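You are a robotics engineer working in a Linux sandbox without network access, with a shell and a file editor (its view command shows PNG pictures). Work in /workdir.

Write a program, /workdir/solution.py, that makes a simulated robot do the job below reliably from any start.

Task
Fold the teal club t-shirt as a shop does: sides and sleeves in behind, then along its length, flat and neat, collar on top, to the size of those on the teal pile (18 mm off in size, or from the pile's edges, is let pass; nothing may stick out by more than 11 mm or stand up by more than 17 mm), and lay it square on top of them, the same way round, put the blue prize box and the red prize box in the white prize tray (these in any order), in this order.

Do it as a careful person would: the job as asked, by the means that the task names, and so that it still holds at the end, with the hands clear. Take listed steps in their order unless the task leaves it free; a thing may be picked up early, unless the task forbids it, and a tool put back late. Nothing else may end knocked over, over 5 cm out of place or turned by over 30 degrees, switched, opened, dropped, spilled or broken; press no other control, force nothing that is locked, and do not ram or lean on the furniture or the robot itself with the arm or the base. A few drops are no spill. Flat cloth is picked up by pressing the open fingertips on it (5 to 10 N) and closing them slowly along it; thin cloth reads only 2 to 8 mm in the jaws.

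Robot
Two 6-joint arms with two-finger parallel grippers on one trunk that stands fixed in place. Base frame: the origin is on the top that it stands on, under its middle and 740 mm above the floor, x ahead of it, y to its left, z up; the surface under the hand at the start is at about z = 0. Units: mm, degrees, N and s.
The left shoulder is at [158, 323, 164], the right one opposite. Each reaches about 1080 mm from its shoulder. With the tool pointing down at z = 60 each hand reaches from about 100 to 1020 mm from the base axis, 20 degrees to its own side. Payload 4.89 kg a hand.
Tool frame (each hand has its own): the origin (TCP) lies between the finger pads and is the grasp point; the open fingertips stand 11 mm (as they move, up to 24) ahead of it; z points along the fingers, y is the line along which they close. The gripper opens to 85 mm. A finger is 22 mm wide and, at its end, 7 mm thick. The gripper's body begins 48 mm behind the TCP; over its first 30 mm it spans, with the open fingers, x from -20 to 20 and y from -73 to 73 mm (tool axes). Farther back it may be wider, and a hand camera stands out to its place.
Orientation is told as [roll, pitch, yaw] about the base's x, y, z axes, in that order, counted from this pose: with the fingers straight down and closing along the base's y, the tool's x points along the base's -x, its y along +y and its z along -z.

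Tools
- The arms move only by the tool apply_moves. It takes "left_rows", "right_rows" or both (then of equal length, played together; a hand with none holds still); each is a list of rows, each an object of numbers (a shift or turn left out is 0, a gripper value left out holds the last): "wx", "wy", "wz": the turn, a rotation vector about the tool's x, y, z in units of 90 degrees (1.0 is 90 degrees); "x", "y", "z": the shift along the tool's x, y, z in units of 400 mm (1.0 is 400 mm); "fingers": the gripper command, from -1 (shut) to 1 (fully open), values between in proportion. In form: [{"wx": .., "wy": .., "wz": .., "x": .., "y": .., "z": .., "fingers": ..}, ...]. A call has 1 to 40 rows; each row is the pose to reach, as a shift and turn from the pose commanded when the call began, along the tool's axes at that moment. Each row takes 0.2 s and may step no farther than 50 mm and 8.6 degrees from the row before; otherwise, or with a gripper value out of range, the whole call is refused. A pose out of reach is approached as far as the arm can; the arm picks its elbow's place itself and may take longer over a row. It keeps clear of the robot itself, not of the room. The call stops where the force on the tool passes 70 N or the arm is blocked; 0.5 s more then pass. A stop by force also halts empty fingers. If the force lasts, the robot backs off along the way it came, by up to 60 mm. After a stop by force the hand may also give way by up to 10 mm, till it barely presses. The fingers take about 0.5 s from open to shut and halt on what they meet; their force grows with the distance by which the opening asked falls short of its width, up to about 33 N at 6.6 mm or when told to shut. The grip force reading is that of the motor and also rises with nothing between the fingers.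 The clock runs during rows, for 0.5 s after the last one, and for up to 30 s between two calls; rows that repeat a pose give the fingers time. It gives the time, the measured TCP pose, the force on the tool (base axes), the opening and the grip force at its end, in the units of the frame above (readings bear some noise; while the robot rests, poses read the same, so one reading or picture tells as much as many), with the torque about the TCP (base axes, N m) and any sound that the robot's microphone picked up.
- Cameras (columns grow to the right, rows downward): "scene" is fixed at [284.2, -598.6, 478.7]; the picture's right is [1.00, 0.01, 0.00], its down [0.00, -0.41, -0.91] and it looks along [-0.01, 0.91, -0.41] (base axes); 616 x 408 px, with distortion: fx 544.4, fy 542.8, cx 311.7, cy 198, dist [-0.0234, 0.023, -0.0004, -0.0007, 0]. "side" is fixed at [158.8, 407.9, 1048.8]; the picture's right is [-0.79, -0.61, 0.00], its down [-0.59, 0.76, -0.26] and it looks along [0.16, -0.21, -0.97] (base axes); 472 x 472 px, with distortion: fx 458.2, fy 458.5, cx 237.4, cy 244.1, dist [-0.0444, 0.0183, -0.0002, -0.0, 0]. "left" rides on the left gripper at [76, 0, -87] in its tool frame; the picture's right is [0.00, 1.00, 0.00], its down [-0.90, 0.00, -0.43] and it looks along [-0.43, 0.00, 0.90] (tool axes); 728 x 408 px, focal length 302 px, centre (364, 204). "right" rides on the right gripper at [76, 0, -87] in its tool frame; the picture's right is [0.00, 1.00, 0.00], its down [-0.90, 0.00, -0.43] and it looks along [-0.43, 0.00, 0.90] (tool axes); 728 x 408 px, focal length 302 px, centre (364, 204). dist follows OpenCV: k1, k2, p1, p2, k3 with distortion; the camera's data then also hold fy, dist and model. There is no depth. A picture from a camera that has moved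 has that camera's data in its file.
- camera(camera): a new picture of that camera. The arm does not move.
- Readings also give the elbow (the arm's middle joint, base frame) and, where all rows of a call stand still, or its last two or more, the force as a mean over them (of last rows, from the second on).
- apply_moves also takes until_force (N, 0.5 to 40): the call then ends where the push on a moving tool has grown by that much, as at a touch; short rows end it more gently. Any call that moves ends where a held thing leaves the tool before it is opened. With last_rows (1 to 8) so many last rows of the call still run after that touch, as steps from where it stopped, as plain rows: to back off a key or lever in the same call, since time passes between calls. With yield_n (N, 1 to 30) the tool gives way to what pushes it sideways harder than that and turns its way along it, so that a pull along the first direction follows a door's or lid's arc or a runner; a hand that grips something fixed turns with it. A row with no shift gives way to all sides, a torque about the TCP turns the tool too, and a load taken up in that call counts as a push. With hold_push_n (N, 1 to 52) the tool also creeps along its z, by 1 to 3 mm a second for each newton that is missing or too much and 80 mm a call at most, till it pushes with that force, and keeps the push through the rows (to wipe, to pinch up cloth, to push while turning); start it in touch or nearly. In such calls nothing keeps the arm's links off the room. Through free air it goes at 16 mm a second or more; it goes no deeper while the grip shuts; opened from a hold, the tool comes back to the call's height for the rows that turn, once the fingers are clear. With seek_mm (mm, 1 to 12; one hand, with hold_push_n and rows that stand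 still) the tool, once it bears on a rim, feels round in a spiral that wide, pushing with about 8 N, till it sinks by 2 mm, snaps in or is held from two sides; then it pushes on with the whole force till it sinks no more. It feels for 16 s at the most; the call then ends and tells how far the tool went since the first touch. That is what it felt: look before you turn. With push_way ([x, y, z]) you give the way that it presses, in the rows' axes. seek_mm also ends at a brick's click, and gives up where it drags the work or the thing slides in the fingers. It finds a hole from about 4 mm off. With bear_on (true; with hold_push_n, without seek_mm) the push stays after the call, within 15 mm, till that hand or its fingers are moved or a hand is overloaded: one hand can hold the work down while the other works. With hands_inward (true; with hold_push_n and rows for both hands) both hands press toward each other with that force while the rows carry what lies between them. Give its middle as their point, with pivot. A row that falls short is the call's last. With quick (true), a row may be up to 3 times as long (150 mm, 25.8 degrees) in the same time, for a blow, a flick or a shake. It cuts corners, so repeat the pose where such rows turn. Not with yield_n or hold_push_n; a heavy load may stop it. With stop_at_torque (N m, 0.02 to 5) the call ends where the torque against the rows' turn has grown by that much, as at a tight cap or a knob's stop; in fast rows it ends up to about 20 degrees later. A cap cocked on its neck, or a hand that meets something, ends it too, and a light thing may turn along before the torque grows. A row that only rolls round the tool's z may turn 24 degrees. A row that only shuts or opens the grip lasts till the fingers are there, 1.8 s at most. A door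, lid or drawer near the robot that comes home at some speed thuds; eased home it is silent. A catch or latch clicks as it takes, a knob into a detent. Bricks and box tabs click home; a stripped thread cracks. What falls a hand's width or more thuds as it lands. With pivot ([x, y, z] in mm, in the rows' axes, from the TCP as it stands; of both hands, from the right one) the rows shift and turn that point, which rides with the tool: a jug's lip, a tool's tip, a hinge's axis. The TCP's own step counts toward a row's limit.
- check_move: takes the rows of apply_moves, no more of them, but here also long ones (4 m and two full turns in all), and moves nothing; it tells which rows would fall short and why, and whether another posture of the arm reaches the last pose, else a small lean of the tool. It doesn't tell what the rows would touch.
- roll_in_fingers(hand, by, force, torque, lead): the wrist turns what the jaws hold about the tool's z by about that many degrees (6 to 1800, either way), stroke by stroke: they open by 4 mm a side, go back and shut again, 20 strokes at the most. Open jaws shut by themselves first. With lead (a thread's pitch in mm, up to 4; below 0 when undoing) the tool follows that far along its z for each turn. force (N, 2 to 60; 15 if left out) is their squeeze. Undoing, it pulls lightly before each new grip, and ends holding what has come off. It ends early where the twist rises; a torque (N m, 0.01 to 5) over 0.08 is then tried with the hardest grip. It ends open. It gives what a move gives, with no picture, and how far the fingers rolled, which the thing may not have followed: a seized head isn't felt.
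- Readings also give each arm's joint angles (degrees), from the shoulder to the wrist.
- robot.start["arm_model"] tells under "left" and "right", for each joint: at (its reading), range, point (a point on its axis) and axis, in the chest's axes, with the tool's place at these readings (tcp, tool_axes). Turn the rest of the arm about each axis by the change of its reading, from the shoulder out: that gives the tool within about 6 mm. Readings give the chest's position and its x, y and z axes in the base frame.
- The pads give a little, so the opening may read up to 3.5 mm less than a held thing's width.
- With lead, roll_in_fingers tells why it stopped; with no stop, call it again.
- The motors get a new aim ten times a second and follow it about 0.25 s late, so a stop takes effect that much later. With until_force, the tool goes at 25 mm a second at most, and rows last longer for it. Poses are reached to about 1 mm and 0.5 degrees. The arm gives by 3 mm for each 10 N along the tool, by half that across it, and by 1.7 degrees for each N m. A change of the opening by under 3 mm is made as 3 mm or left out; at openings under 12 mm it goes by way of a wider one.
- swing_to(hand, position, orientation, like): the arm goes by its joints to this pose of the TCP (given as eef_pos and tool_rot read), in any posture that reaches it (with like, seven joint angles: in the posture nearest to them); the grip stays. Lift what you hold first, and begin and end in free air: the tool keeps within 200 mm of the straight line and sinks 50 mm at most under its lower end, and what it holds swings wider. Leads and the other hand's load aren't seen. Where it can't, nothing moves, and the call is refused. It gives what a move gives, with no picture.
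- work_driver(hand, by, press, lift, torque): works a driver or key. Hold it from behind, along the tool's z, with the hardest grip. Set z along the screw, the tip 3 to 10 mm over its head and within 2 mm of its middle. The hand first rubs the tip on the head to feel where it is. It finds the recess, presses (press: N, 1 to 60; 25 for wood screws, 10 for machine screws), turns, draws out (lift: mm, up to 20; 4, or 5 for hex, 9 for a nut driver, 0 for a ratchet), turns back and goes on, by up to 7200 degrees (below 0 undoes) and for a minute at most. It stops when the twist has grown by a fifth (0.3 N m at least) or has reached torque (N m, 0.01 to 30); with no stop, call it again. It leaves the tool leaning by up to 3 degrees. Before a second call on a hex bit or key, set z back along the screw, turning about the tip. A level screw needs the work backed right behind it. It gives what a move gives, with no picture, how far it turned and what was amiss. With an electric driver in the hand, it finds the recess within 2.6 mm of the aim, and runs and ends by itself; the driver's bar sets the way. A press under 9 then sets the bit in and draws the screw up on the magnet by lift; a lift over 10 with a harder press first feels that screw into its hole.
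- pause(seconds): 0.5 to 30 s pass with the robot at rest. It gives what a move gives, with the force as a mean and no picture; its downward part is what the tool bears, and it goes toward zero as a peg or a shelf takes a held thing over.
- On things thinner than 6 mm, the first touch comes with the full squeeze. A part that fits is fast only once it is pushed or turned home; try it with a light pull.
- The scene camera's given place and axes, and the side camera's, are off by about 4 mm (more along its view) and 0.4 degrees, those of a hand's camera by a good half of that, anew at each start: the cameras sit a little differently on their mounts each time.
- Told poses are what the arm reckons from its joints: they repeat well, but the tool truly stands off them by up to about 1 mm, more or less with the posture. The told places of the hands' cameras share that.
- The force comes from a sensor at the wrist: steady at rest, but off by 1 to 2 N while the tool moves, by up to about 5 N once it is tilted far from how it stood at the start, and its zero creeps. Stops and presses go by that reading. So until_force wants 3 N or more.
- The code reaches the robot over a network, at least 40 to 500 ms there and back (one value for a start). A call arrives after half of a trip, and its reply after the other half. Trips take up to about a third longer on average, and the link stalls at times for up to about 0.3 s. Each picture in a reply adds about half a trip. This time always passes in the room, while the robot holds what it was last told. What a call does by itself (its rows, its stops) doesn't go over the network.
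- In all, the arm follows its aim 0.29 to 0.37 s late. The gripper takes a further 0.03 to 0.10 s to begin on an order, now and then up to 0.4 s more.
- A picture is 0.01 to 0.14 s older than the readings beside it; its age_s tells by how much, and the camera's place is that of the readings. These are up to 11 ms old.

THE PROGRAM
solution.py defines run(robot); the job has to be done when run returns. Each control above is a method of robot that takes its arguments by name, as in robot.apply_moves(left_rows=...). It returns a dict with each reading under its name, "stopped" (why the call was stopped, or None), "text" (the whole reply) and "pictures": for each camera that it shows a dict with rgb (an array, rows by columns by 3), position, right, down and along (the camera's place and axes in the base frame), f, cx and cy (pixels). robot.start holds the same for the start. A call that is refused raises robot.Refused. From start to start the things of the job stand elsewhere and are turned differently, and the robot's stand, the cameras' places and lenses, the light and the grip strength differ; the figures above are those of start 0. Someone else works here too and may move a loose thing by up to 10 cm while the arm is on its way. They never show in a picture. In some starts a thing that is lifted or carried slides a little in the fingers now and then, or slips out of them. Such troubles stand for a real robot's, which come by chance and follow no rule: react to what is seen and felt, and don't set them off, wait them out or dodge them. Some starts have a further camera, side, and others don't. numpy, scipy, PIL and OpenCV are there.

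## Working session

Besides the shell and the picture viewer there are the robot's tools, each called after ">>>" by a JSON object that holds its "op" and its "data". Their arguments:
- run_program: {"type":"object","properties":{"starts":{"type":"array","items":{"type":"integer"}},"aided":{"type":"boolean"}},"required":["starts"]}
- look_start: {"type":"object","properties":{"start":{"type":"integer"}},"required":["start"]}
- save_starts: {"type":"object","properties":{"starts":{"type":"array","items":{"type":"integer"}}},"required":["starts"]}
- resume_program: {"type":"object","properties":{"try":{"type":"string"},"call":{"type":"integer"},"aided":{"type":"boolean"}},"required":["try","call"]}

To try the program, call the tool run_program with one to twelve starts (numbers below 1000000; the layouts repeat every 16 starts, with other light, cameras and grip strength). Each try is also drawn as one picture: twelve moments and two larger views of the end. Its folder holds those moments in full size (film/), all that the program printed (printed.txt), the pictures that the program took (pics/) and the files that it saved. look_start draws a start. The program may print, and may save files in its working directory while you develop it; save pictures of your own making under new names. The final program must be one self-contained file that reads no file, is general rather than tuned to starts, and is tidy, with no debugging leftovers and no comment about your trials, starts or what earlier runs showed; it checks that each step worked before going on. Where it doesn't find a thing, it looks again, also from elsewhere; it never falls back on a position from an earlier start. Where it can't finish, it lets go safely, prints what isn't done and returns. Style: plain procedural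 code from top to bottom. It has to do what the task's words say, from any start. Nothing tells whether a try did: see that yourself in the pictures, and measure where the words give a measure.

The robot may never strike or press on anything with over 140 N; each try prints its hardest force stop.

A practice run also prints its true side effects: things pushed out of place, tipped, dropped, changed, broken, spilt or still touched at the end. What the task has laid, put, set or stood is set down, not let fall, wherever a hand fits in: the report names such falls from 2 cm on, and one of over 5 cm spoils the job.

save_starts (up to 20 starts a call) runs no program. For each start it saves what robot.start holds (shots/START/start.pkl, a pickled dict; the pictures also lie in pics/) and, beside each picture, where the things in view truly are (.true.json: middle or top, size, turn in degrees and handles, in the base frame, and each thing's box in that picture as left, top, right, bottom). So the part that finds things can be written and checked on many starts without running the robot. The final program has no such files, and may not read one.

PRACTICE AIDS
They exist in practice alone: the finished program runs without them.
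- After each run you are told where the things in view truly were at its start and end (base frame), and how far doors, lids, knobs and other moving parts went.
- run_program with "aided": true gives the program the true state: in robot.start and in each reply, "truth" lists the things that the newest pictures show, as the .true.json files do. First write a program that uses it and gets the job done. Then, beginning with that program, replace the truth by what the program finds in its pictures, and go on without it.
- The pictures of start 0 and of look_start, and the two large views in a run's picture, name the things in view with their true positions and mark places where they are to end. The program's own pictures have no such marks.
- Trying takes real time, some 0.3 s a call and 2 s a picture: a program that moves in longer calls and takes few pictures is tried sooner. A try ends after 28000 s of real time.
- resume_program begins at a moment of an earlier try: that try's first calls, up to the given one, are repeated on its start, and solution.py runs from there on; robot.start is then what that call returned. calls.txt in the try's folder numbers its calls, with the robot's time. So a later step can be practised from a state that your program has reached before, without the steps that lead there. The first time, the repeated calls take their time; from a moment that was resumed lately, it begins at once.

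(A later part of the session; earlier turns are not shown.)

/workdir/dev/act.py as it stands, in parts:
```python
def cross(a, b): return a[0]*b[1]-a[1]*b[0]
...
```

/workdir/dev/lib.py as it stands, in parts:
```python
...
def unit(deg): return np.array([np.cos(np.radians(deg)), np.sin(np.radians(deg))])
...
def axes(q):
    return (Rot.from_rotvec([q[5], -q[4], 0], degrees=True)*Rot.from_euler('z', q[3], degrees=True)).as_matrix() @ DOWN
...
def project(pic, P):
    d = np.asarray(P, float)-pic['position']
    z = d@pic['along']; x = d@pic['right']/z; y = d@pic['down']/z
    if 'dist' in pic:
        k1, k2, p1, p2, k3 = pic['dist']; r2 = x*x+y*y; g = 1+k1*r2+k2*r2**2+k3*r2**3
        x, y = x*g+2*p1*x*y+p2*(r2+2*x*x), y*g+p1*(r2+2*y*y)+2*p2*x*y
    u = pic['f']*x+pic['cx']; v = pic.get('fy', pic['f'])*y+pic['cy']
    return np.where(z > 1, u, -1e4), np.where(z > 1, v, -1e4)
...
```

View /workdir/v/t.png

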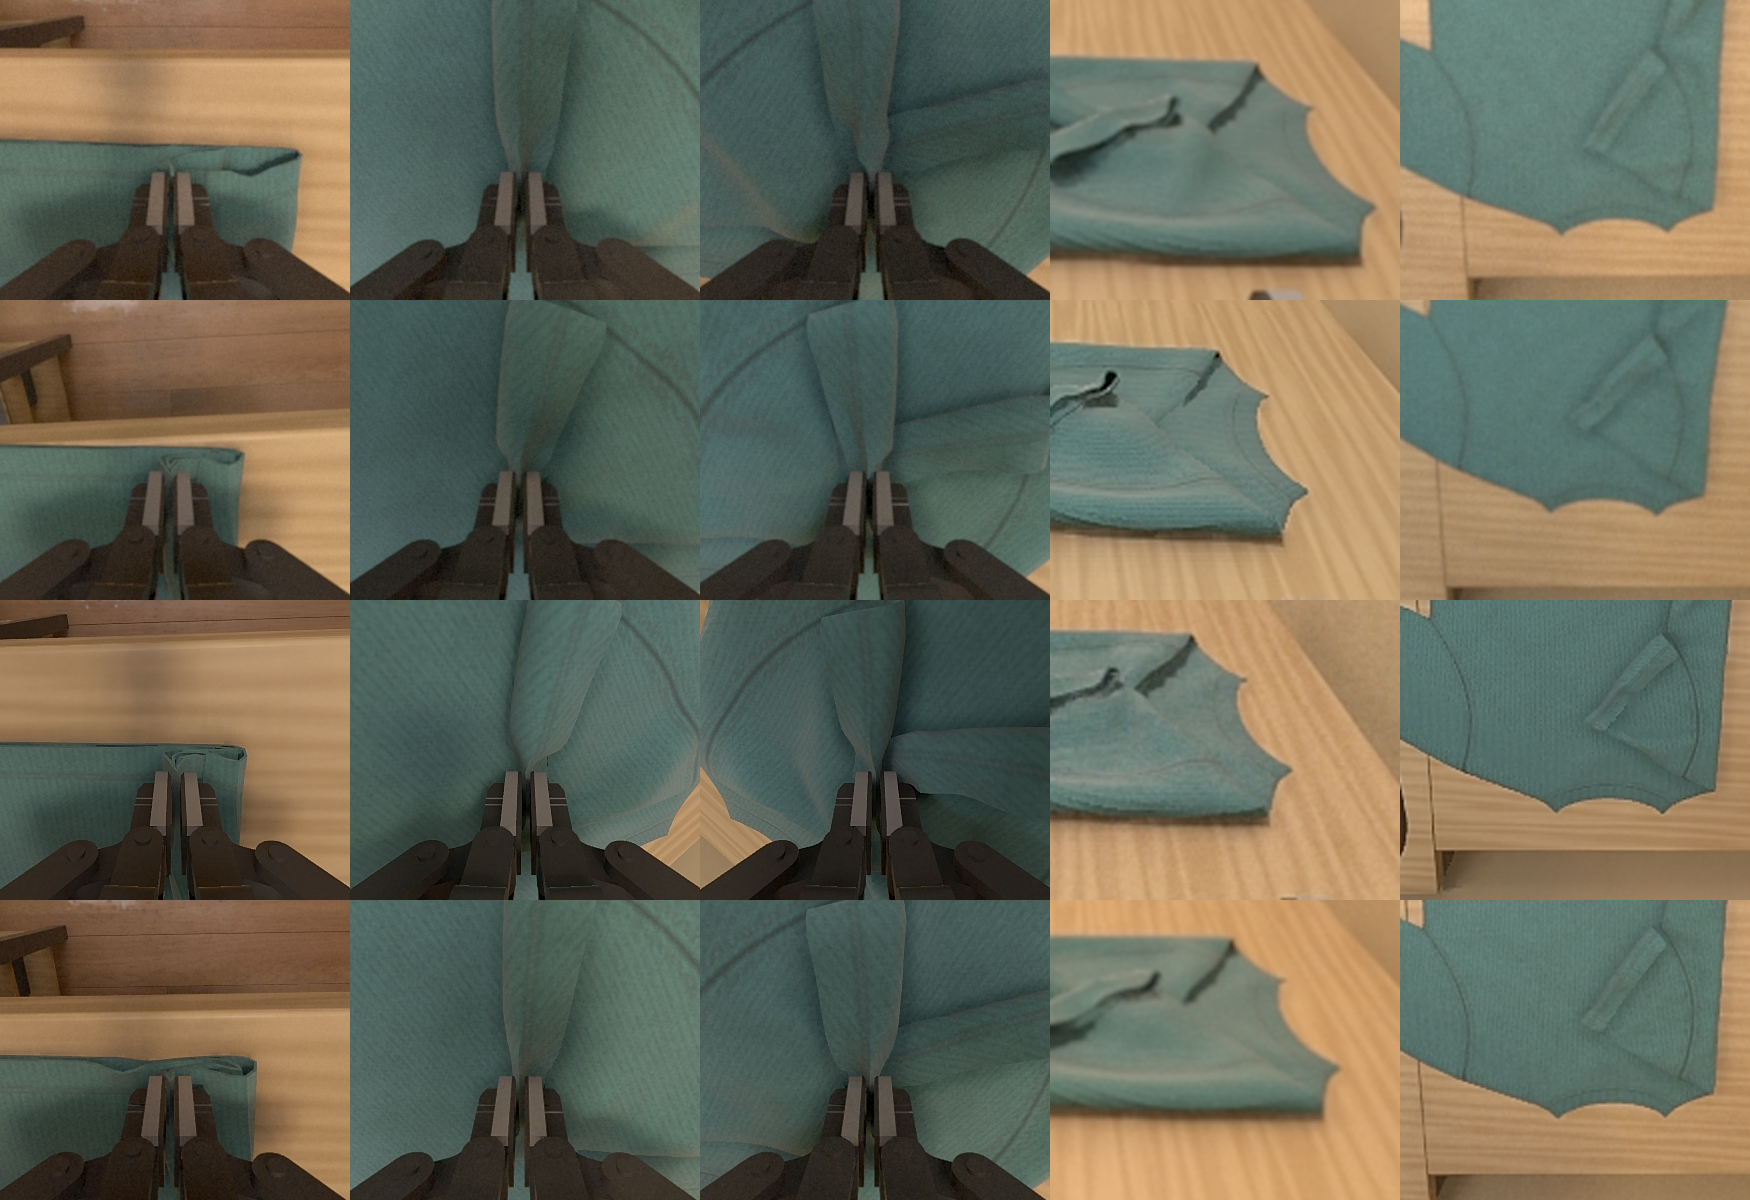

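```bash
cd /workdir/dev; cat kin.py; python3 - <<'EOF'
import pickle,glob,numpy as np
s=pickle.load(open('/workdir/shots/0/start.pkl','rb'))
print(s.keys())
import pprint; pprint.pprint(s['arm_model'])
EOF
ls /workdir/shots
```

```text
import numpy as np, pickle
from scipy.spatial.transform import Rotation as Rot
from scipy.optimize import least_squares
st=pickle.load(open('/workdir/shots/0/start.pkl','rb')); M=st['arm_model']; CH=np.array([0,0,164.])
def fk(h,q,pts=False):
    m=M[h]; R=np.eye(3); t=np.zeros(3); out=[]
    for i in range(7):
        a=np.array(m['axis'][i],float); p=np.array(m['point'][i],float)
        out.append(R@p+t+CH)
        if np.linalg.norm(a)<0.5: continue
        Ri=Rot.from_rotvec(a/np.linalg.norm(a)*np.radians(q[i]-m['at'][i])).as_matrix()
        t=t+R@(p-Ri@p); R=R@Ri
    P=R@np.array(m['tcp'])+t+CH; A=R@np.array(m['tool_axes']).T
    return (P,A,out) if pts else (P,A)
def ik(h,p,R,q0=None):
    m=M[h]; q0=np.array(m['at'] if q0 is None else q0,float); idx=[0,1,3,4,5,6]
    def f(x):
        q=q0.copy(); q[idx]=x; P,A=fk(h,q)
        return np.r_[P-p, 300*Rot.from_matrix(A@R.T).as_rotvec()]
    s=least_squares(f,q0[idx]); q=q0.copy(); q[idx]=s.x
    ok=all(m['range'][i][0]<=q[i]<=m['range'][i][1] for i in idx) and s.cost<1
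    return q,ok
dict_keys(['stopped', 'text', 'clock', 'left_eef_pos', 'left_tool_rot', 'left_ft_force', 'left_torque', 'left_width', 'left_gripper_force', 'left_joint angles', 'left_elbow', 'right_eef_pos', 'right_tool_rot', 'right_ft_force', 'right_torque', 'right_width', 'right_gripper_force', 'right_joint angles', 'right_elbow', 'chest position', 'chest axes', 'pictures', 'arm_model'])
{'left': {'at': [-45.39, -11.41, 0.0, 104.85, 93.45, 89.94, -45.37],
          'axis': [[0.0, 0.0, -1.0],
                   [-0.7119, 0.7023, 0.0],
                   [0.0, 0.0, 0.0],
                   [-0.7119, 0.7023, 0.0],
                   [0.7119, -0.7023, 0.0],
                   [0.7023, 0.7119, 0.0003],
                   [-0.001, 0.0005, 1.0]],
          'point': [[60.0, 420.0, 0.0],
                    [158.2, 323.1, 0.0],
                    [158.2, 323.1, 0.0],
                    [5.9, 355.2, 416.6],
                    [280.7, 633.8, 393.1],
                    [371.1, 544.6, 393.1],
                    [441.5, 615.7, 293.2]],
          'range': [[-170.0, 170.0],
                    [-95.0, 112.0],
                    [0.0, 0.0],
                    [2.0, 164.0],
                    [-66.0, 273.0],
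                    [-170.0, 170.0],
                    [-175.0, 175.0]],
          'slides': [False, False, False, False, False, False, False],
          'tcp': [441.6, 615.7, 151.1],
          'tool_axes': [[-1.0, -0.0003, -0.001],
                        [-0.0003, 1.0, -0.0005],
                        [0.001, -0.0005, -1.0]]},
 'right': {'at': [42.7, 9.89, 0.0, 84.35, 94.24, 90.0, 42.71],
           'axis': [[0.0, 0.0, 1.0],
                    [-0.6781, 0.735, 0.0],
                    [0.0, 0.0, 0.0],
                    [-0.6781, 0.735, 0.0],
                    [0.6781, -0.735, 0.0],
                    [-0.735, -0.6781, 0.0],
                    [0.0, 0.0, -1.0]],
           'point': [[60.0, -420.0, 0.0],
                     [-33.6, -318.6, 0.0],
                     [-33.6, -318.6, 0.0],
                     [108.9, -365.3, 418.7],
                     [396.2, -100.3, 389.8],
                     [310.1, -6.9, 389.8],
                     [383.6, 60.9, 289.7]],
           'range': [[-170.0, 170.0],
                     [-95.0, 112.0],
                     [0.0, 0.0],
                     [2.0, 164.0],
                     [-66.0, 273.0],
                     [-170.0, 170.0],
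                     [-175.0, 175.0]],
           'slides': [False, False, False, False, False, False, False],
           'tcp': [383.6, 60.9, 147.7],
           'tool_axes': [[-1.0, 0.0002, 0.0],
                         [0.0002, 1.0, 0.0],
                         [0.0, 0.0, -1.0]]}}
0
1
10
11
12
13
14
15
2
3
4
5
6
7
8
9
```

View /workdir/runs/017_start0/film.png

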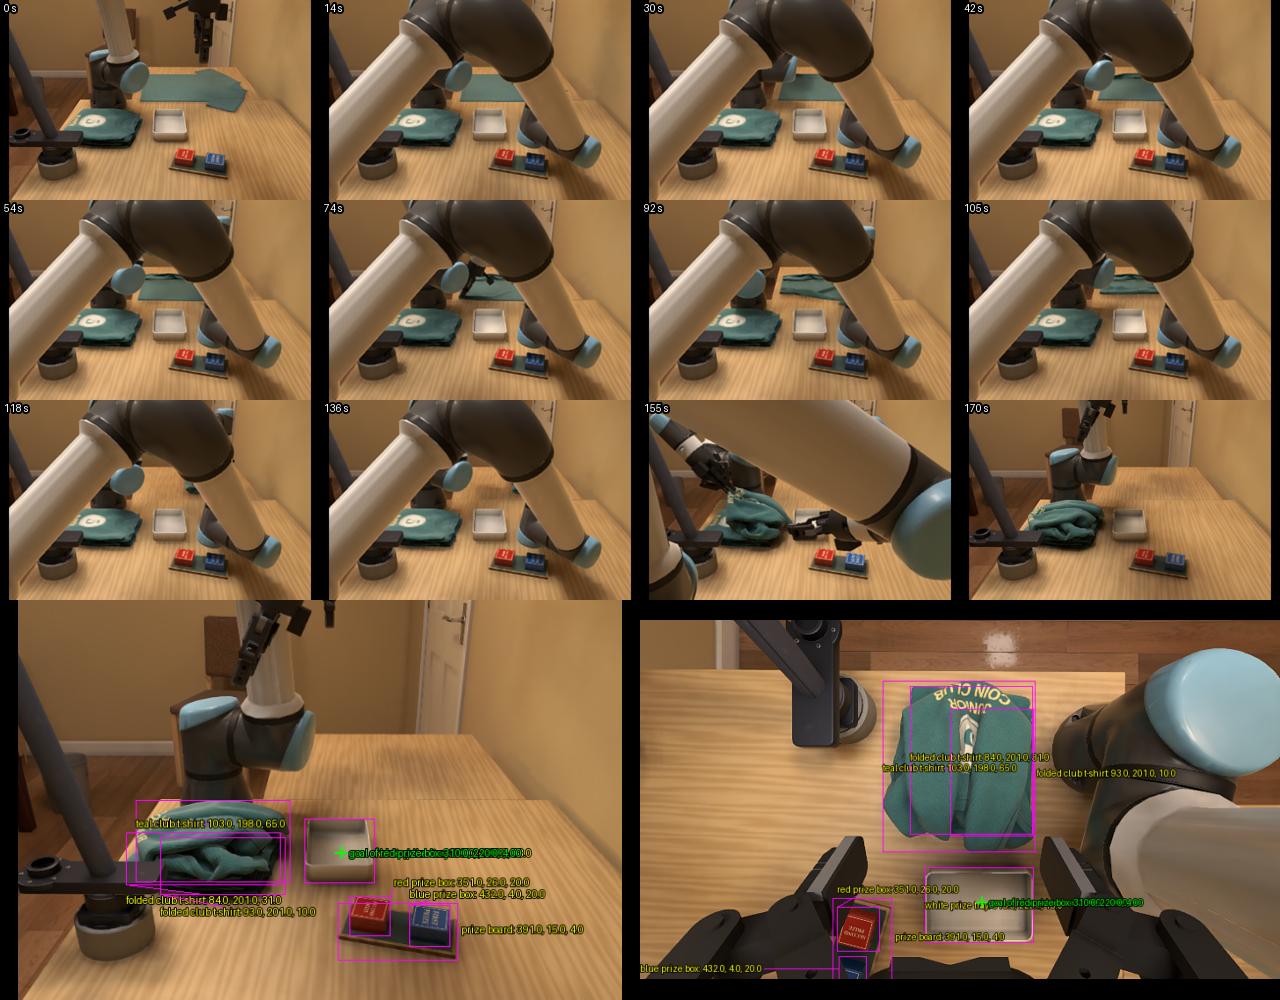

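```bash
cd /workdir/dev; cat > g1.py <<'EOF'
exec(open('lib.py').read())
st=pickle.load(open('/workdir/shots/0/start.pkl','rb'))
pics=[st['pictures']['scene'],pickle.load(open('/workdir/runs/017_start0/pile.pkl','rb'))['pic'],pickle.load(open('/workdir/runs/017_start0/k9.pkl','rb'))['pic'],st['pictures']['side']]
out=[]
for pic in pics:
    im=pic['rgb'][:,:,::-1].copy(); im=(255*(im/255.)**0.7).astype('u1')
    for z in range(0,900,50):
        u,v=project(pic,np.array([0,0,z]))
        if abs(u)<2000: cv2.circle(im,(int(u),int(v)),3,(0,255,0) if z%200 else (0,0,255),-1)
    out.append(cv2.copyMakeBorder(im,0,472-im.shape[0],0,728-im.shape[1],0))
cv2.imwrite('/workdir/v/t.png',np.vstack([np.hstack(out[:2]),np.hstack(out[2:])]))
EOF
python3 g1.py; cat /workdir/runs/017_start0/log.txt | grep -E "out of reach" | cut -c1-400
```

```text
(no output)
```

View /workdir/v/t.png

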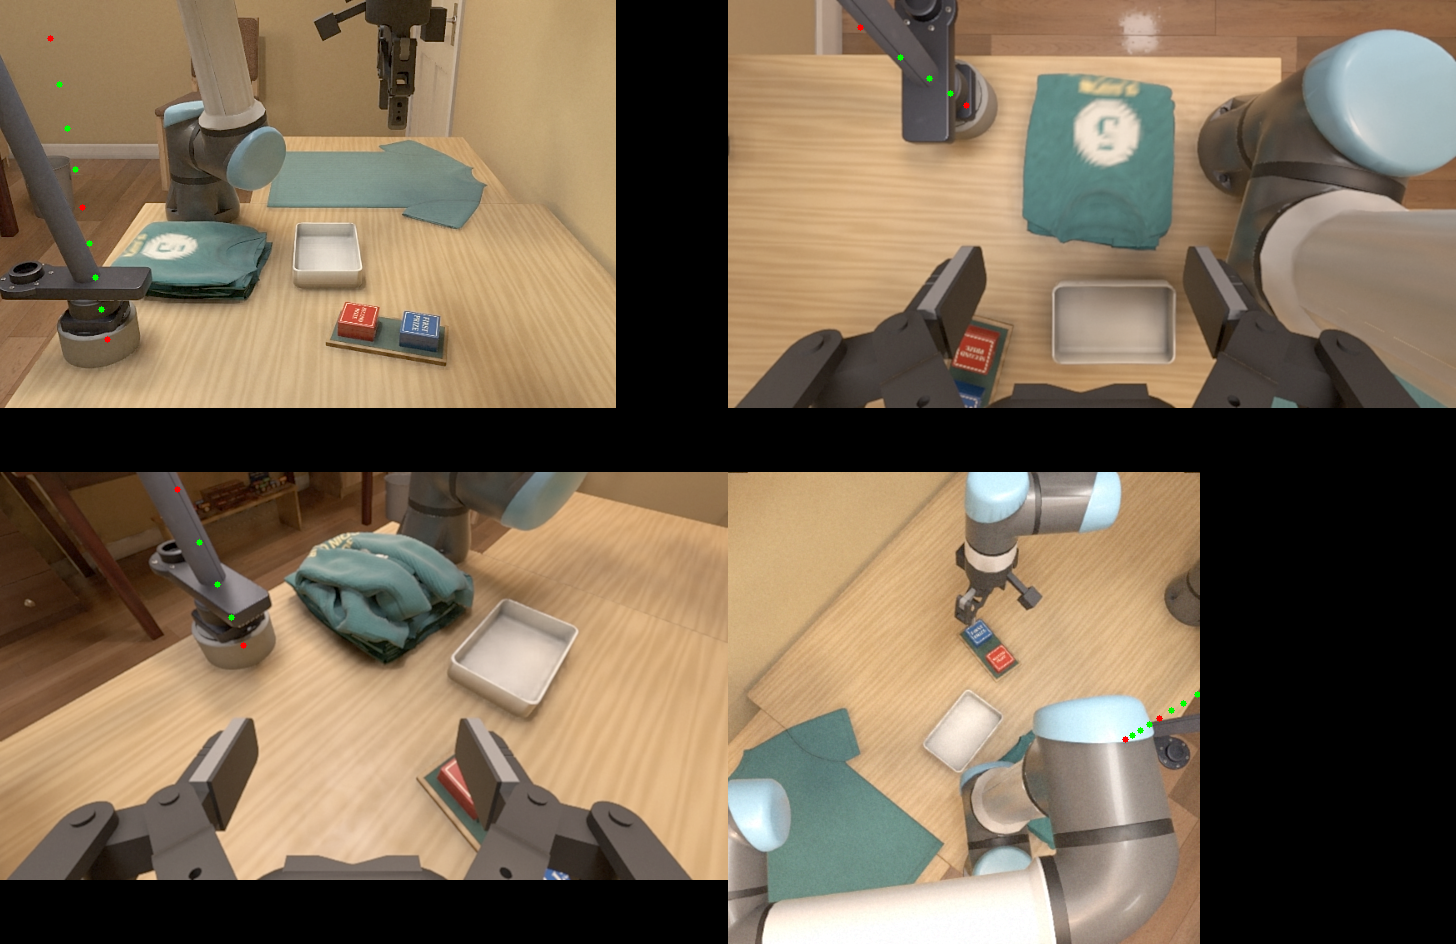

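```bash
cd /workdir/dev; cat > caps.py <<'EOF'
exec(open('/workdir/dev/lib.py').read())
Z=np.array([0,0,1.0])
def seg(a,b,r,name,step=20):
    n=max(2,int(np.linalg.norm(b-a)/step)+2); return (name,np.linspace(a,b,n),r)
def arm(h,q,w=0,flip=1):
    s=1 if h=='left' else -1; B=np.array([60,420.*s,0]); A=axes(q); p=q[:3]; z=A[:,2]; W=p-242*z
    d=W[:2]-B[:2]; r=np.linalg.norm(d)
    if r<140: return None
    hd=np.arctan2(d[1],d[0])+s*np.arcsin(134/r); e=np.array([np.cos(hd),np.sin(hd),0]); l=s*np.array([e[1],-e[0],0])
    n=np.cross(l,z)*s*flip; n/=np.linalg.norm(n)
    W2=W-100*n; Sh=B+[0,0,164]; al=(W2-Sh)@e; ht=(W2-Sh)[2]; D=np.hypot(al,ht)
    if D>812 or D<120: return None
    a=np.arctan2(ht,al)+np.arccos((425**2+D*D-392**2)/(2*425*D)); E=Sh+425*(np.cos(a)*e+np.sin(a)*Z); W1=W2-134*l
    parts=[seg(B+[0,0,20],B+[0,0,175],62,'base'),seg(Sh,Sh+150*l,62,'sh'),seg(Sh+138*l,E+138*l,52,'up'),seg(E+150*l,E,60,'el'),seg(E+7*l,W1+7*l,42,'fore'),
           seg(W1-10*l,W2+10*l,43,'w1'),seg(W2-10*n,W,43,'w2'),seg(W-12*z,p-140*z,43,'w3'),
           seg(p-140*z,p-85*z,39,'grip'),seg(p-55*z-(22+w*0.36)*A[:,1],p-55*z+(22+w*0.36)*A[:,1],21,'kn'),
           seg(p-40*z-(w/2+6)*A[:,1],p+12*z-(w/2+2)*A[:,1],12,'f1'),seg(p-40*z+(w/2+6)*A[:,1],p+12*z+(w/2+2)*A[:,1],12,'f2'),
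           seg(p-125*z+30*A[:,0],p-100*z+82*A[:,0],22,'cam')]
    return parts,np.degrees(hd),D
MAST=[seg(np.array([-5,0,100.]),np.array([-170,0,800.]),21,'mast'),seg(np.array([-100,0,98.]),np.array([50,0,98.]),26,'brk'),seg(np.array([0,0,0.]),np.array([0,0,40.]),48,'mb')]
from scipy.spatial.distance import cdist
def gap(P,Q): return min((cdist(a[1],b[1]).min()-a[2]-b[2],a[0],b[0]) for a in P for b in Q)
def selfgap(P): return min(gap(P[5:],P[:3]),gap(P[8:],P[4:5]),gap(P[4:5],P[:1]))
def tipq(xy,z,yaw,tx,ty):
    q=np.array([xy[0],xy[1],z,yaw,tx,ty],float); q[:3]-=24*axes(q)[:,2]; return q
def clear(ql,qr,w=0):
    L=arm('left',ql,w); R=arm('right',qr,w)
    if L is None or R is None: return [(-200,'ik','')]
    L=L[0]; R=R[0]
    return [selfgap(L),gap(L[4:],MAST),gap(R[2:],MAST),gap(L[:8],R[4:]),gap(L[8:],R[4:])]
EOF
cat > g2.py <<'EOF'
exec(open('caps.py').read())
from scipy.optimize import minimize
import itertools
for pile,hb in (((32,177),50),((82,218),50),((82,218),42)):
  print(pile,hb)
  for a,z in ((200,300),(120,280),(60,230),(10,180),(-40,130),(-80,90),(-112,55)):
    def qs(x): return tipq((pile[0]+a,pile[1]+hb),z,-90,x[0],x[1]),tipq((pile[0]+a,pile[1]-hb),z,90,x[2],x[3])
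    def cost(x): return -min(30,min(clear(*qs(x)))[0])+np.sum(np.square(x))/600
    best=min((minimize(cost,x0,method='Nelder-Mead',options=dict(maxfev=150,initial_simplex=np.array([x0]+[np.array(x0)+12*e for e in np.eye(4)]))) for x0 in ([20,0,-10,25],[0,0,0,15])),key=lambda r:r.fun)
    print(a,z,best.x.round(0),[(round(g),p,q) for g,p,q in clear(*qs(best.x))],round(arm('left',qs(best.x)[0])[1]))
EOF
time python3 g2.py
```

```text
(32, 177) 50
200 300 [ 0. -3. -0.  3.] [(111, 'cam', 'fore'), (286, 'w1', 'mast'), (216, 'w1', 'mast'), (30, 'w3', 'w3'), (33, 'grip', 'grip')] -14
120 280 [ 0. -3. -0.  3.] [(107, 'cam', 'fore'), (248, 'w1', 'mast'), (143, 'w1', 'mast'), (30, 'w3', 'w3'), (33, 'grip', 'grip')] -22
60 230 [ 0. -3. -0.  3.] [(77, 'f1', 'sh'), (216, 'grip', 'mast'), (83, 'w1', 'mast'), (30, 'w3', 'w3'), (33, 'grip', 'grip')] -33
10 180 [ 0. -3. -1.  3.] [(60, 'f1', 'sh'), (189, 'grip', 'mast'), (34, 'w1', 'mast'), (30, 'w3', 'w3'), (33, 'grip', 'grip')] -49
-40 130 [  2.  -3. -13.   0.] [(30, 'cam', 'sh'), (174, 'grip', 'mast'), (30, 'cam', 'mast'), (30, 'w3', 'w3'), (31, 'grip', 'grip')] -71
-80 90 [  8.  -6. -24. -11.] [(30, 'cam', 'sh'), (181, 'grip', 'mast'), (37, 'cam', 'mast'), (38, 'w3', 'w3'), (30, 'grip', 'grip')] -94
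-112 55 [ 5.  5.  7. 21.] [(60, 'cam', 'sh'), (141, 'w3', 'mast'), (-5, 'cam', 'brk'), (56, 'w3', 'grip'), (52, 'grip', 'grip')] -98
(82, 218) 50
200 300 [ 0. -3. -0.  3.] [(113, 'grip', 'fore'), (333, 'w1', 'mast'), (188, 'el', 'mast'), (30, 'w3', 'w3'), (33, 'grip', 'grip')] -1
120 280 [ 0. -3. -0.  3.] [(113, 'grip', 'fore'), (279, 'w1', 'mast'), (196, 'w1', 'mast'), (30, 'w3', 'w3'), (33, 'grip', 'grip')] -2
60 230 [ 0. -3. -0.  3.] [(44, 'f1', 'sh'), (244, 'w1', 'mast'), (135, 'w1', 'mast'), (30, 'w3', 'w3'), (33, 'grip', 'grip')] -3
10 180 [ 5.  1. -2.  6.] [(30, 'f1', 'sh'), (233, 'w3', 'mast'), (83, 'w1', 'mast'), (30, 'w3', 'w3'), (32, 'grip', 'grip')] -30
-40 130 [ 6.  7. -4. 12.] [(30, 'cam', 'sh'), (185, 'w3', 'mast'), (30, 'w1', 'mast'), (31, 'w3', 'w3'), (32, 'grip', 'grip')] -60
-80 90 [ 17.  12. -13.   8.] [(30, 'cam', 'sh'), (147, 'w3', 'mast'), (31, 'w1', 'mast'), (35, 'w3', 'grip'), (30, 'grip', 'grip')] -90
-112 55 [  9.  17. -25.  11.] [(30, 'cam', 'sh'), (123, 'w3', 'mast'), (30, 'w1', 'mast'), (36, 'w3', 'grip'), (31, 'grip', 'grip')] -90
(82, 218) 42
200 300 [-0. -6. -1.  6.] [(117, 'grip', 'fore'), (337, 'w2', 'mast'), (192, 'el', 'mast'), (34, 'w3', 'w3'), (30, 'grip', 'grip')] 1
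120 280 [ 0. -6.  2.  6.] [(113, 'f1', 'sh'), (280, 'w1', 'mast'), (184, 'w1', 'mast'), (34, 'w3', 'w3'), (30, 'grip', 'grip')] 1
60 230 [ 0. -6.  0.  6.] [(34, 'f1', 'sh'), (243, 'w1', 'mast'), (131, 'w1', 'mast'), (34, 'w3', 'w3'), (30, 'grip', 'grip')] 2
10 180 [ 6. -1. -1. 11.] [(30, 'f1', 'sh'), (231, 'grip', 'mast'), (72, 'w1', 'mast'), (34, 'w3', 'w3'), (30, 'grip', 'grip')] -28
-40 130 [ 4.  5. -6. 17.] [(30, 'cam', 'sh'), (188, 'w3', 'mast'), (31, 'w1', 'mast'), (35, 'w3', 'w3'), (30, 'grip', 'grip')] -57
-80 90 [ 19.   8. -16.   9.] [(30, 'cam', 'sh'), (159, 'w3', 'mast'), (39, 'w1', 'mast'), (42, 'w3', 'grip'), (30, 'grip', 'grip')] -93
-112 55 [ 15.   9. -23.   9.] [(30, 'cam', 'sh'), (155, 'w3', 'mast'), (30, 'w1', 'mast'), (43, 'w3', 'grip'), (30, 'grip', 'grip')] -96
real	0m8.725s
user	0m8.868s
sys	0m0.051s
```

```bash
cd /workdir/dev; cat > g3.py <<'EOF'
exec(open('caps.py').read())
from scipy.optimize import minimize
for C in ((540,500),(560,470),(560,420)):
  for T in (90,105,120,135,150):
    u=unit(T); v=np.array([-u[1],u[0]]); out=[]
    for tl,tr,sp in ((10,10,0),(10,10,5),(0,20,0),(20,20,5),(35,35,5)):
        g=np.array(C)-110*u; hb=60
        l=tl*u+sp*v; r=tr*u-sp*v
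        ql=tipq(g-hb*v,8,T+90-180,*l); qr=tipq(g+hb*v,8,T+90-180+180-360*(T>100),*r)
        c=clear(ql,qr,50); R=arm('right',qr)
        out.append('%d/%d/%d: %s D=%s'%(tl,tr,sp,(round(min(c)[0]),)+min(c)[1:],round(R[2]) if R else None))
    print(C,T,' | '.join(out))
EOF
python3 g3.py; cat > g2b.py <<'EOF'
exec(open('caps.py').read())
for pile in ((32,177),(82,218),(89,200),(50,218),(84,177)):
  print(pile)
  for a,z,l,r in ((200,300,(0,-3),(0,3)),(120,280,(0,0),(0,5)),(60,230,(5,5),(-5,8)),(10,180,(10,8),(-12,8)),(-40,130,(15,8),(-20,5)),(-80,90,(20,8),(-25,0)),(-112,55,(20,5),(-28,-5))):
    ql=tipq((pile[0]+a,pile[1]+58),z,-90,*l); qr=tipq((pile[0]+a,pile[1]-58),z,90,*r)
    print(a,z,[(round(g),p,q) for g,p,q in clear(ql,qr)],[round(x) for x in (arm('left',ql) or (0,0,0))[1:]])
EOF
python3 g2b.py
```

```text
(540, 500) 90 10/10/0: (-70, 'w2', 'w2') D=768 | 10/10/5: (-36, 'cam', 'cam') D=757 | 0/20/0: (-18, 'w1', 'w3') D=729 | 20/20/5: (-36, 'cam', 'cam') D=719 | 35/35/5: (-35, 'cam', 'cam') D=671
(540, 500) 105 10/10/0: (-68, 'w2', 'w2') D=780 | 10/10/5: (-36, 'cam', 'cam') D=764 | 0/20/0: (-4, 'cam', 'grip') D=749 | 20/20/5: (-36, 'cam', 'cam') D=733 | 35/35/5: (-35, 'cam', 'cam') D=695
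(540, 500) 120 10/10/0: (-52, 'w1', 'w2') D=805 | 10/10/5: (-36, 'cam', 'cam') D=784 | 0/20/0: (-4, 'cam', 'grip') D=785 | 20/20/5: (-36, 'cam', 'cam') D=764 | 35/35/5: (-35, 'cam', 'cam') D=740
(540, 500) 135 10/10/0: (-200, 'ik', '') D=None | 10/10/5: (-200, 'ik', '') D=None | 0/20/0: (-200, 'ik', '') D=None | 20/20/5: (-36, 'cam', 'cam') D=809 | 35/35/5: (-35, 'cam', 'cam') D=802
(540, 500) 150 10/10/0: (-200, 'ik', '') D=None | 10/10/5: (-200, 'ik', '') D=None | 0/20/0: (-200, 'ik', '') D=None | 20/20/5: (-200, 'ik', '') D=None | 35/35/5: (-200, 'ik', '') D=None
(560, 470) 90 10/10/0: (-74, 'w2', 'w2') D=752 | 10/10/5: (-36, 'cam', 'cam') D=740 | 0/20/0: (-13, 'w1', 'w3') D=713 | 20/20/5: (-36, 'cam', 'cam') D=702 | 35/35/5: (-35, 'cam', 'cam') D=656
(560, 470) 105 10/10/0: (-64, 'w1', 'w2') D=766 | 10/10/5: (-36, 'cam', 'cam') D=749 | 0/20/0: (-4, 'cam', 'grip') D=736 | 20/20/5: (-36, 'cam', 'cam') D=719 | 35/35/5: (-35, 'cam', 'cam') D=682
(560, 470) 120 10/10/0: (-47, 'w1', 'w2') D=792 | 10/10/5: (-36, 'cam', 'cam') D=771 | 0/20/0: (-4, 'cam', 'grip') D=773 | 20/20/5: (-36, 'cam', 'cam') D=752 | 35/35/5: (-35, 'cam', 'cam') D=730
(560, 470) 135 10/10/0: (-200, 'ik', '') D=None | 10/10/5: (-36, 'cam', 'cam') D=804 | 0/20/0: (-200, 'ik', '') D=None | 20/20/5: (-36, 'cam', 'cam') D=798 | 35/35/5: (-35, 'cam', 'cam') D=793
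(560, 470) 150 10/10/0: (-200, 'ik', '') D=None | 10/10/5: (-200, 'ik', '') D=None | 0/20/0: (-200, 'ik', '') D=None | 20/20/5: (-200, 'ik', '') D=None | 35/35/5: (-200, 'ik', '') D=None
(560, 420) 90 10/10/0: (-75, 'w2', 'w2') D=709 | 10/10/5: (-36, 'cam', 'cam') D=697 | 0/20/0: (-6, 'w1', 'w3') D=671 | 20/20/5: (-36, 'cam', 'cam') D=659 | 35/35/5: (-35, 'cam', 'cam') D=613
(560, 420) 105 10/10/0: (-59, 'w1', 'w2') D=725 | 10/10/5: (-36, 'cam', 'cam') D=707 | 0/20/0: (-4, 'cam', 'grip') D=695 | 20/20/5: (-36, 'cam', 'cam') D=678 | 35/35/5: (-35, 'cam', 'cam') D=642
(560, 420) 120 10/10/0: (-40, 'w1', 'w2') D=752 | 10/10/5: (-36, 'cam', 'cam') D=730 | 0/20/0: (-4, 'cam', 'grip') D=735 | 20/20/5: (-36, 'cam', 'cam') D=713 | 35/35/5: (-35, 'cam', 'cam') D=692
(560, 420) 135 10/10/0: (-35, 'cam', 'cam') D=789 | 10/10/5: (-36, 'cam', 'cam') D=765 | 0/20/0: (-4, 'cam', 'grip') D=784 | 20/20/5: (-36, 'cam', 'cam') D=761 | 35/35/5: (-35, 'cam', 'cam') D=758
(560, 420) 150 10/10/0: (-200, 'ik', '') D=None | 10/10/5: (-36, 'cam', 'cam') D=807 | 0/20/0: (-200, 'ik', '') D=None | 20/20/5: (-200, 'ik', '') D=None | 35/35/5: (-200, 'ik', '') D=None
(32, 177)
200 300 [(113, 'cam', 'fore'), (289, 'w1', 'mast'), (214, 'w1', 'mast'), (47, 'w3', 'w3'), (49, 'grip', 'grip')] [-11, 413]
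120 280 [(102, 'cam', 'fore'), (247, 'w1', 'mast'), (140, 'w1', 'mast'), (44, 'w3', 'w3'), (48, 'grip', 'grip')] [-23, 386]
60 230 [(86, 'cam', 'fore'), (202, 'w3', 'mast'), (96, 'w1', 'mast'), (42, 'w3', 'w3'), (45, 'grip', 'grip')] [-48, 336]
10 180 [(89, 'cam', 'fore'), (148, 'w3', 'mast'), (70, 'w1', 'mast'), (46, 'w3', 'w3'), (45, 'grip', 'grip')] [-71, 296]
-40 130 [(71, 'cam', 'sh'), (133, 'w3', 'mast'), (31, 'cam', 'mast'), (58, 'w3', 'grip'), (50, 'grip', 'grip')] [-91, 266]
-80 90 [(81, 'cam', 'sh'), (148, 'w3', 'mast'), (6, 'cam', 'mast'), (58, 'w1', 'w3'), (53, 'grip', 'grip')] [-105, 259]
-112 55 [(90, 'grip', 'fore'), (169, 'grip', 'brk'), (5, 'cam', 'mast'), (34, 'w1', 'w3'), (54, 'grip', 'grip')] [-112, 244]
(82, 218)
200 300 [(114, 'grip', 'fore'), (337, 'w2', 'mast'), (193, 'el', 'mast'), (47, 'w3', 'w3'), (49, 'grip', 'grip')] [1, 419]
120 280 [(110, 'grip', 'fore'), (278, 'w1', 'mast'), (190, 'w1', 'mast'), (44, 'w3', 'w3'), (48, 'grip', 'grip')] [-4, 385]
60 230 [(75, 'f1', 'sh'), (239, 'w1', 'mast'), (143, 'w1', 'mast'), (42, 'w3', 'w3'), (45, 'grip', 'grip')] [-21, 325]
10 180 [(54, 'f1', 'sh'), (206, 'w3', 'mast'), (117, 'w1', 'mast'), (46, 'w3', 'w3'), (45, 'grip', 'grip')] [-47, 274]
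-40 130 [(30, 'cam', 'sh'), (178, 'w3', 'mast'), (93, 'cam', 'mast'), (58, 'w3', 'grip'), (50, 'grip', 'grip')] [-74, 232]
-80 90 [(18, 'cam', 'sh'), (176, 'w3', 'mast'), (70, 'cam', 'mast'), (67, 'w3', 'grip'), (53, 'grip', 'grip')] [-95, 212]
-112 55 [(21, 'cam', 'sh'), (197, 'w3', 'mast'), (59, 'cam', 'mast'), (58, 'w1', 'w3'), (54, 'grip', 'grip')] [-104, 191]
(89, 200)
200 300 [(114, 'grip', 'fore'), (335, 'w1', 'mast'), (201, 'el', 'mast'), (47, 'w3', 'w3'), (49, 'grip', 'grip')] [-3, 424]
120 280 [(108, 'cam', 'fore'), (276, 'w1', 'mast'), (191, 'w1', 'mast'), (44, 'w3', 'w3'), (48, 'grip', 'grip')] [-10, 389]
60 230 [(87, 'cam', 'fore'), (236, 'w1', 'mast'), (146, 'w1', 'mast'), (42, 'w3', 'w3'), (45, 'grip', 'grip')] [-27, 329]
10 180 [(75, 'cam', 'fore'), (194, 'w3', 'mast'), (119, 'w1', 'mast'), (46, 'w3', 'w3'), (45, 'grip', 'grip')] [-50, 279]
-40 130 [(41, 'cam', 'sh'), (162, 'w3', 'mast'), (91, 'cam', 'mast'), (58, 'w3', 'grip'), (50, 'grip', 'grip')] [-73, 236]
-80 90 [(30, 'cam', 'sh'), (157, 'w3', 'mast'), (64, 'cam', 'mast'), (67, 'w3', 'grip'), (53, 'grip', 'grip')] [-92, 216]
-112 55 [(31, 'cam', 'sh'), (178, 'w3', 'mast'), (48, 'cam', 'mast'), (66, 'w1', 'w3'), (54, 'grip', 'grip')] [-101, 195]
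(50, 218)
200 300 [(114, 'grip', 'fore'), (315, 'w1', 'mast'), (200, 'el', 'mast'), (47, 'w3', 'w3'), (49, 'grip', 'grip')] [1, 411]
120 280 [(101, 'f1', 'sh'), (262, 'w1', 'mast'), (163, 'w1', 'mast'), (44, 'w3', 'w3'), (48, 'grip', 'grip')] [-5, 383]
60 230 [(61, 'f1', 'sh'), (241, 'w1', 'mast'), (117, 'w1', 'mast'), (42, 'w3', 'w3'), (45, 'grip', 'grip')] [-29, 326]
10 180 [(51, 'f1', 'sh'), (193, 'w3', 'mast'), (90, 'w1', 'mast'), (46, 'w3', 'w3'), (45, 'grip', 'grip')] [-58, 280]
-40 130 [(36, 'cam', 'sh'), (174, 'w3', 'mast'), (67, 'cam', 'mast'), (58, 'w3', 'grip'), (50, 'grip', 'grip')] [-85, 243]
-80 90 [(37, 'cam', 'sh'), (182, 'w3', 'mast'), (50, 'cam', 'mast'), (63, 'w1', 'w3'), (53, 'grip', 'grip')] [-103, 229]
-112 55 [(47, 'cam', 'sh'), (207, 'w3', 'mast'), (48, 'cam', 'mast'), (34, 'w1', 'w3'), (54, 'grip', 'grip')] [-112, 212]
(84, 177)
200 300 [(114, 'grip', 'fore'), (322, 'w1', 'mast'), (214, 'el', 'mast'), (47, 'w3', 'w3'), (49, 'grip', 'grip')] [-9, 427]
120 280 [(104, 'cam', 'fore'), (266, 'w1', 'mast'), (183, 'w1', 'mast'), (44, 'w3', 'w3'), (48, 'grip', 'grip')] [-17, 393]
60 230 [(85, 'cam', 'fore'), (227, 'w1', 'mast'), (139, 'w1', 'mast'), (42, 'w3', 'w3'), (45, 'grip', 'grip')] [-36, 335]
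10 180 [(78, 'cam', 'fore'), (172, 'w3', 'mast'), (112, 'w1', 'mast'), (46, 'w3', 'w3'), (45, 'grip', 'grip')] [-56, 288]
-40 130 [(59, 'cam', 'sh'), (138, 'w3', 'mast'), (80, 'cam', 'mast'), (58, 'w3', 'grip'), (50, 'grip', 'grip')] [-77, 247]
-80 90 [(53, 'cam', 'sh'), (135, 'w3', 'mast'), (48, 'cam', 'mast'), (67, 'w3', 'grip'), (53, 'grip', 'grip')] [-93, 230]
-112 55 [(55, 'cam', 'sh'), (157, 'w3', 'mast'), (28, 'cam', 'mast'), (66, 'w1', 'w3'), (54, 'grip', 'grip')] [-101, 210]
```

```bash
cd /workdir/dev; cat > g3.py <<'EOF'
exec(open('caps.py').read())
for C in ((540,460),(550,400)):
  for T in (105,115,125,135,145):
    u=unit(T); v=np.array([-u[1],u[0]]); out=[]
    for tl,tr,sp in ((10,10,0),(10,10,4),(5,15,4),(0,20,0),(10,25,3),(20,20,5),(35,35,5)):
        g=np.array(C)-110*u; hb=60
        l=tl*u+sp*v; r=tr*u-sp*v
        ql=tipq(g-hb*v,8,T-270,*l); qr=tipq(g+hb*v,8,T-90,*r)
        c=clear(ql,qr,50); R=arm('right',qr)
        out.append('%d/%d/%d: %d %s-%s D=%s'%(tl,tr,sp,*min(c),round(R[2]) if R else None))
    print(C,T,round(T-270-arm('left',ql)[1]),' | '.join(out))
print('minus turn')
for C in ((600,150),(600,100),(600,0)):
  for T in (-75,-90,-105,-120):
    u=unit(T); v=np.array([-u[1],u[0]]); out=[]
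    for tl,tr,sp in ((10,10,0),(10,10,4),(0,0,0),(20,20,5),(35,35,5)):
        g=np.array(C)-110*u; hb=60
        l=tl*u+sp*v; r=tr*u-sp*v
        ql=tipq(g-hb*v,8,T+90,*l); qr=tipq(g+hb*v,8,T+270,*r)
        c=clear(ql,qr,50); R=arm('right',qr)
        out.append('%d/%d/%d: %d %s-%s D=%s'%(tl,tr,sp,*min(c),round(R[2]) if R else None))
    print(C,T,' | '.join(out))
EOF
python3 g3.py
```

```text
(540, 460) 105 -160 10/10/0: -63 w1-w2 D=746 | 10/10/4: -31 w2-w2 D=733 | 5/15/4: -8 w1-w2 D=717 | 0/20/0: 8 w1-w3 D=716 | 10/25/3: 7 w1-w3 D=692 | 20/20/5: -16 w2-w2 D=699 | 35/35/5: -4 w1-w3 D=662
(540, 460) 115 -152 10/10/0: -52 w1-w2 D=762 | 10/10/4: -20 w1-w2 D=746 | 5/15/4: 3 w1-w3 D=734 | 0/20/0: 22 w1-w3 D=739 | 10/25/3: 20 w1-w3 D=716 | 20/20/5: -6 w1-w2 D=719 | 35/35/5: 6 w1-w2 D=691
(540, 460) 125 -145 10/10/0: -39 w1-w2 D=783 | 10/10/4: -11 w1-w2 D=765 | 5/15/4: 15 w1-w3 D=757 | 0/20/0: 36 w1-w3 D=768 | 10/25/3: 33 w1-w3 D=748 | 20/20/5: 4 w1-w2 D=746 | 35/35/5: 17 w1-w2 D=728
(540, 460) 135 -139 10/10/0: -25 w1-w2 D=808 | 10/10/4: 0 w1-w2 D=789 | 5/15/4: 28 w1-w3 D=785 | 0/20/0: 46 w3-w3 D=801 | 10/25/3: 46 w1-w3 D=785 | 20/20/5: 15 w1-w2 D=778 | 35/35/5: 28 w1-w2 D=772
(540, 460) 145 -132 10/10/0: -200 ik- D=None | 10/10/4: -200 ik- D=None | 5/15/4: -200 ik- D=None | 0/20/0: -200 ik- D=None | 10/25/3: -200 ik- D=None | 20/20/5: -200 ik- D=None | 35/35/5: -200 ik- D=None
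(550, 400) 105 -155 10/10/0: -56 w1-w2 D=702 | 10/10/4: -23 w2-w2 D=688 | 5/15/4: 0 w1-w2 D=673 | 0/20/0: 18 w1-w3 D=673 | 10/25/3: 16 w1-w3 D=649 | 20/20/5: -8 w1-w2 D=656 | 35/35/5: 2 w1-w2 D=620
(550, 400) 115 -148 10/10/0: -43 w1-w2 D=720 | 10/10/4: -14 w1-w2 D=703 | 5/15/4: 11 w1-w3 D=692 | 0/20/0: 32 w1-w3 D=698 | 10/25/3: 29 w1-w3 D=676 | 20/20/5: 0 w1-w2 D=678 | 35/35/5: 14 w1-w2 D=652
(550, 400) 125 -141 10/10/0: -29 w1-w2 D=742 | 10/10/4: -3 w1-w2 D=723 | 5/15/4: 24 w1-w3 D=716 | 0/20/0: 45 w1-w3 D=729 | 10/25/3: 42 w1-w3 D=709 | 20/20/5: 11 w1-w2 D=706 | 35/35/5: 25 w1-w2 D=691
(550, 400) 135 -134 10/10/0: -15 w1-w2 D=767 | 10/10/4: 8 w1-w2 D=748 | 5/15/4: 37 w1-w3 D=745 | 0/20/0: 46 w3-w3 D=763 | 10/25/3: 55 w1-w3 D=747 | 20/20/5: 23 w1-w2 D=739 | 35/35/5: 35 w1-w2 D=737
(550, 400) 145 -127 10/10/0: -2 w1-w2 D=795 | 10/10/4: 21 w1-w2 D=775 | 5/15/4: 51 w1-w3 D=778 | 0/20/0: 46 w3-w3 D=800 | 10/25/3: 56 grip-grip D=789 | 20/20/5: 34 w1-w2 D=776 | 35/35/5: 45 w1-w2 D=787
minus turn
(600, 150) -75 10/10/0: -200 ik- D=None | 10/10/4: -200 ik- D=None | 0/0/0: -41 w2-w1 D=794 | 20/20/5: -200 ik- D=None | 35/35/5: -200 ik- D=None
(600, 150) -90 10/10/0: -200 ik- D=None | 10/10/4: -200 ik- D=None | 0/0/0: -18 w2-w1 D=804 | 20/20/5: -200 ik- D=None | 35/35/5: -200 ik- D=None
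(600, 150) -105 10/10/0: -200 ik- D=None | 10/10/4: -200 ik- D=None | 0/0/0: 4 w2-w1 D=808 | 20/20/5: -200 ik- D=None | 35/35/5: -200 ik- D=None
(600, 150) -120 10/10/0: -200 ik- D=None | 10/10/4: -200 ik- D=None | 0/0/0: 23 w2-w2 D=804 | 20/20/5: -200 ik- D=None | 35/35/5: -200 ik- D=None
(600, 100) -75 10/10/0: -39 w2-w1 D=783 | 10/10/4: -11 w2-w1 D=799 | 0/0/0: -45 w2-w1 D=756 | 20/20/5: -200 ik- D=None | 35/35/5: -200 ik- D=None
(600, 100) -90 10/10/0: -17 w2-w1 D=803 | 10/10/4: -200 ik- D=None | 0/0/0: -22 w2-w1 D=768 | 20/20/5: -200 ik- D=None | 35/35/5: -200 ik- D=None
(600, 100) -105 10/10/0: -200 ik- D=None | 10/10/4: -200 ik- D=None | 0/0/0: 0 w2-w1 D=772 | 20/20/5: -200 ik- D=None | 35/35/5: -200 ik- D=None
(600, 100) -120 10/10/0: -200 ik- D=None | 10/10/4: -200 ik- D=None | 0/0/0: 21 w2-w2 D=770 | 20/20/5: -200 ik- D=None | 35/35/5: -200 ik- D=None
(600, 0) -75 10/10/0: -48 w2-w1 D=707 | 10/10/4: -18 w2-w1 D=725 | 0/0/0: -54 w2-w1 D=683 | 20/20/5: -4 w2-w1 D=753 | 35/35/5: 6 w2-w1 D=790
(600, 0) -90 10/10/0: -27 w2-w1 D=731 | 10/10/4: 0 w2-w1 D=746 | 0/0/0: -32 w2-w1 D=698 | 20/20/5: 13 w2-w1 D=782 | 35/35/5: -200 ik- D=None
(600, 0) -105 10/10/0: -5 w2-w1 D=746 | 10/10/4: 18 w2-w1 D=758 | 0/0/0: -10 w2-w1 D=706 | 20/20/5: 32 w2-w1 D=801 | 35/35/5: -200 ik- D=None
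(600, 0) -120 10/10/0: 15 w2-w1 D=752 | 10/10/4: 39 w2-w1 D=760 | 0/0/0: 11 w2-w1 D=706 | 20/20/5: 50 w2-w1 D=807 | 35/35/5: -200 ik- D=None
```

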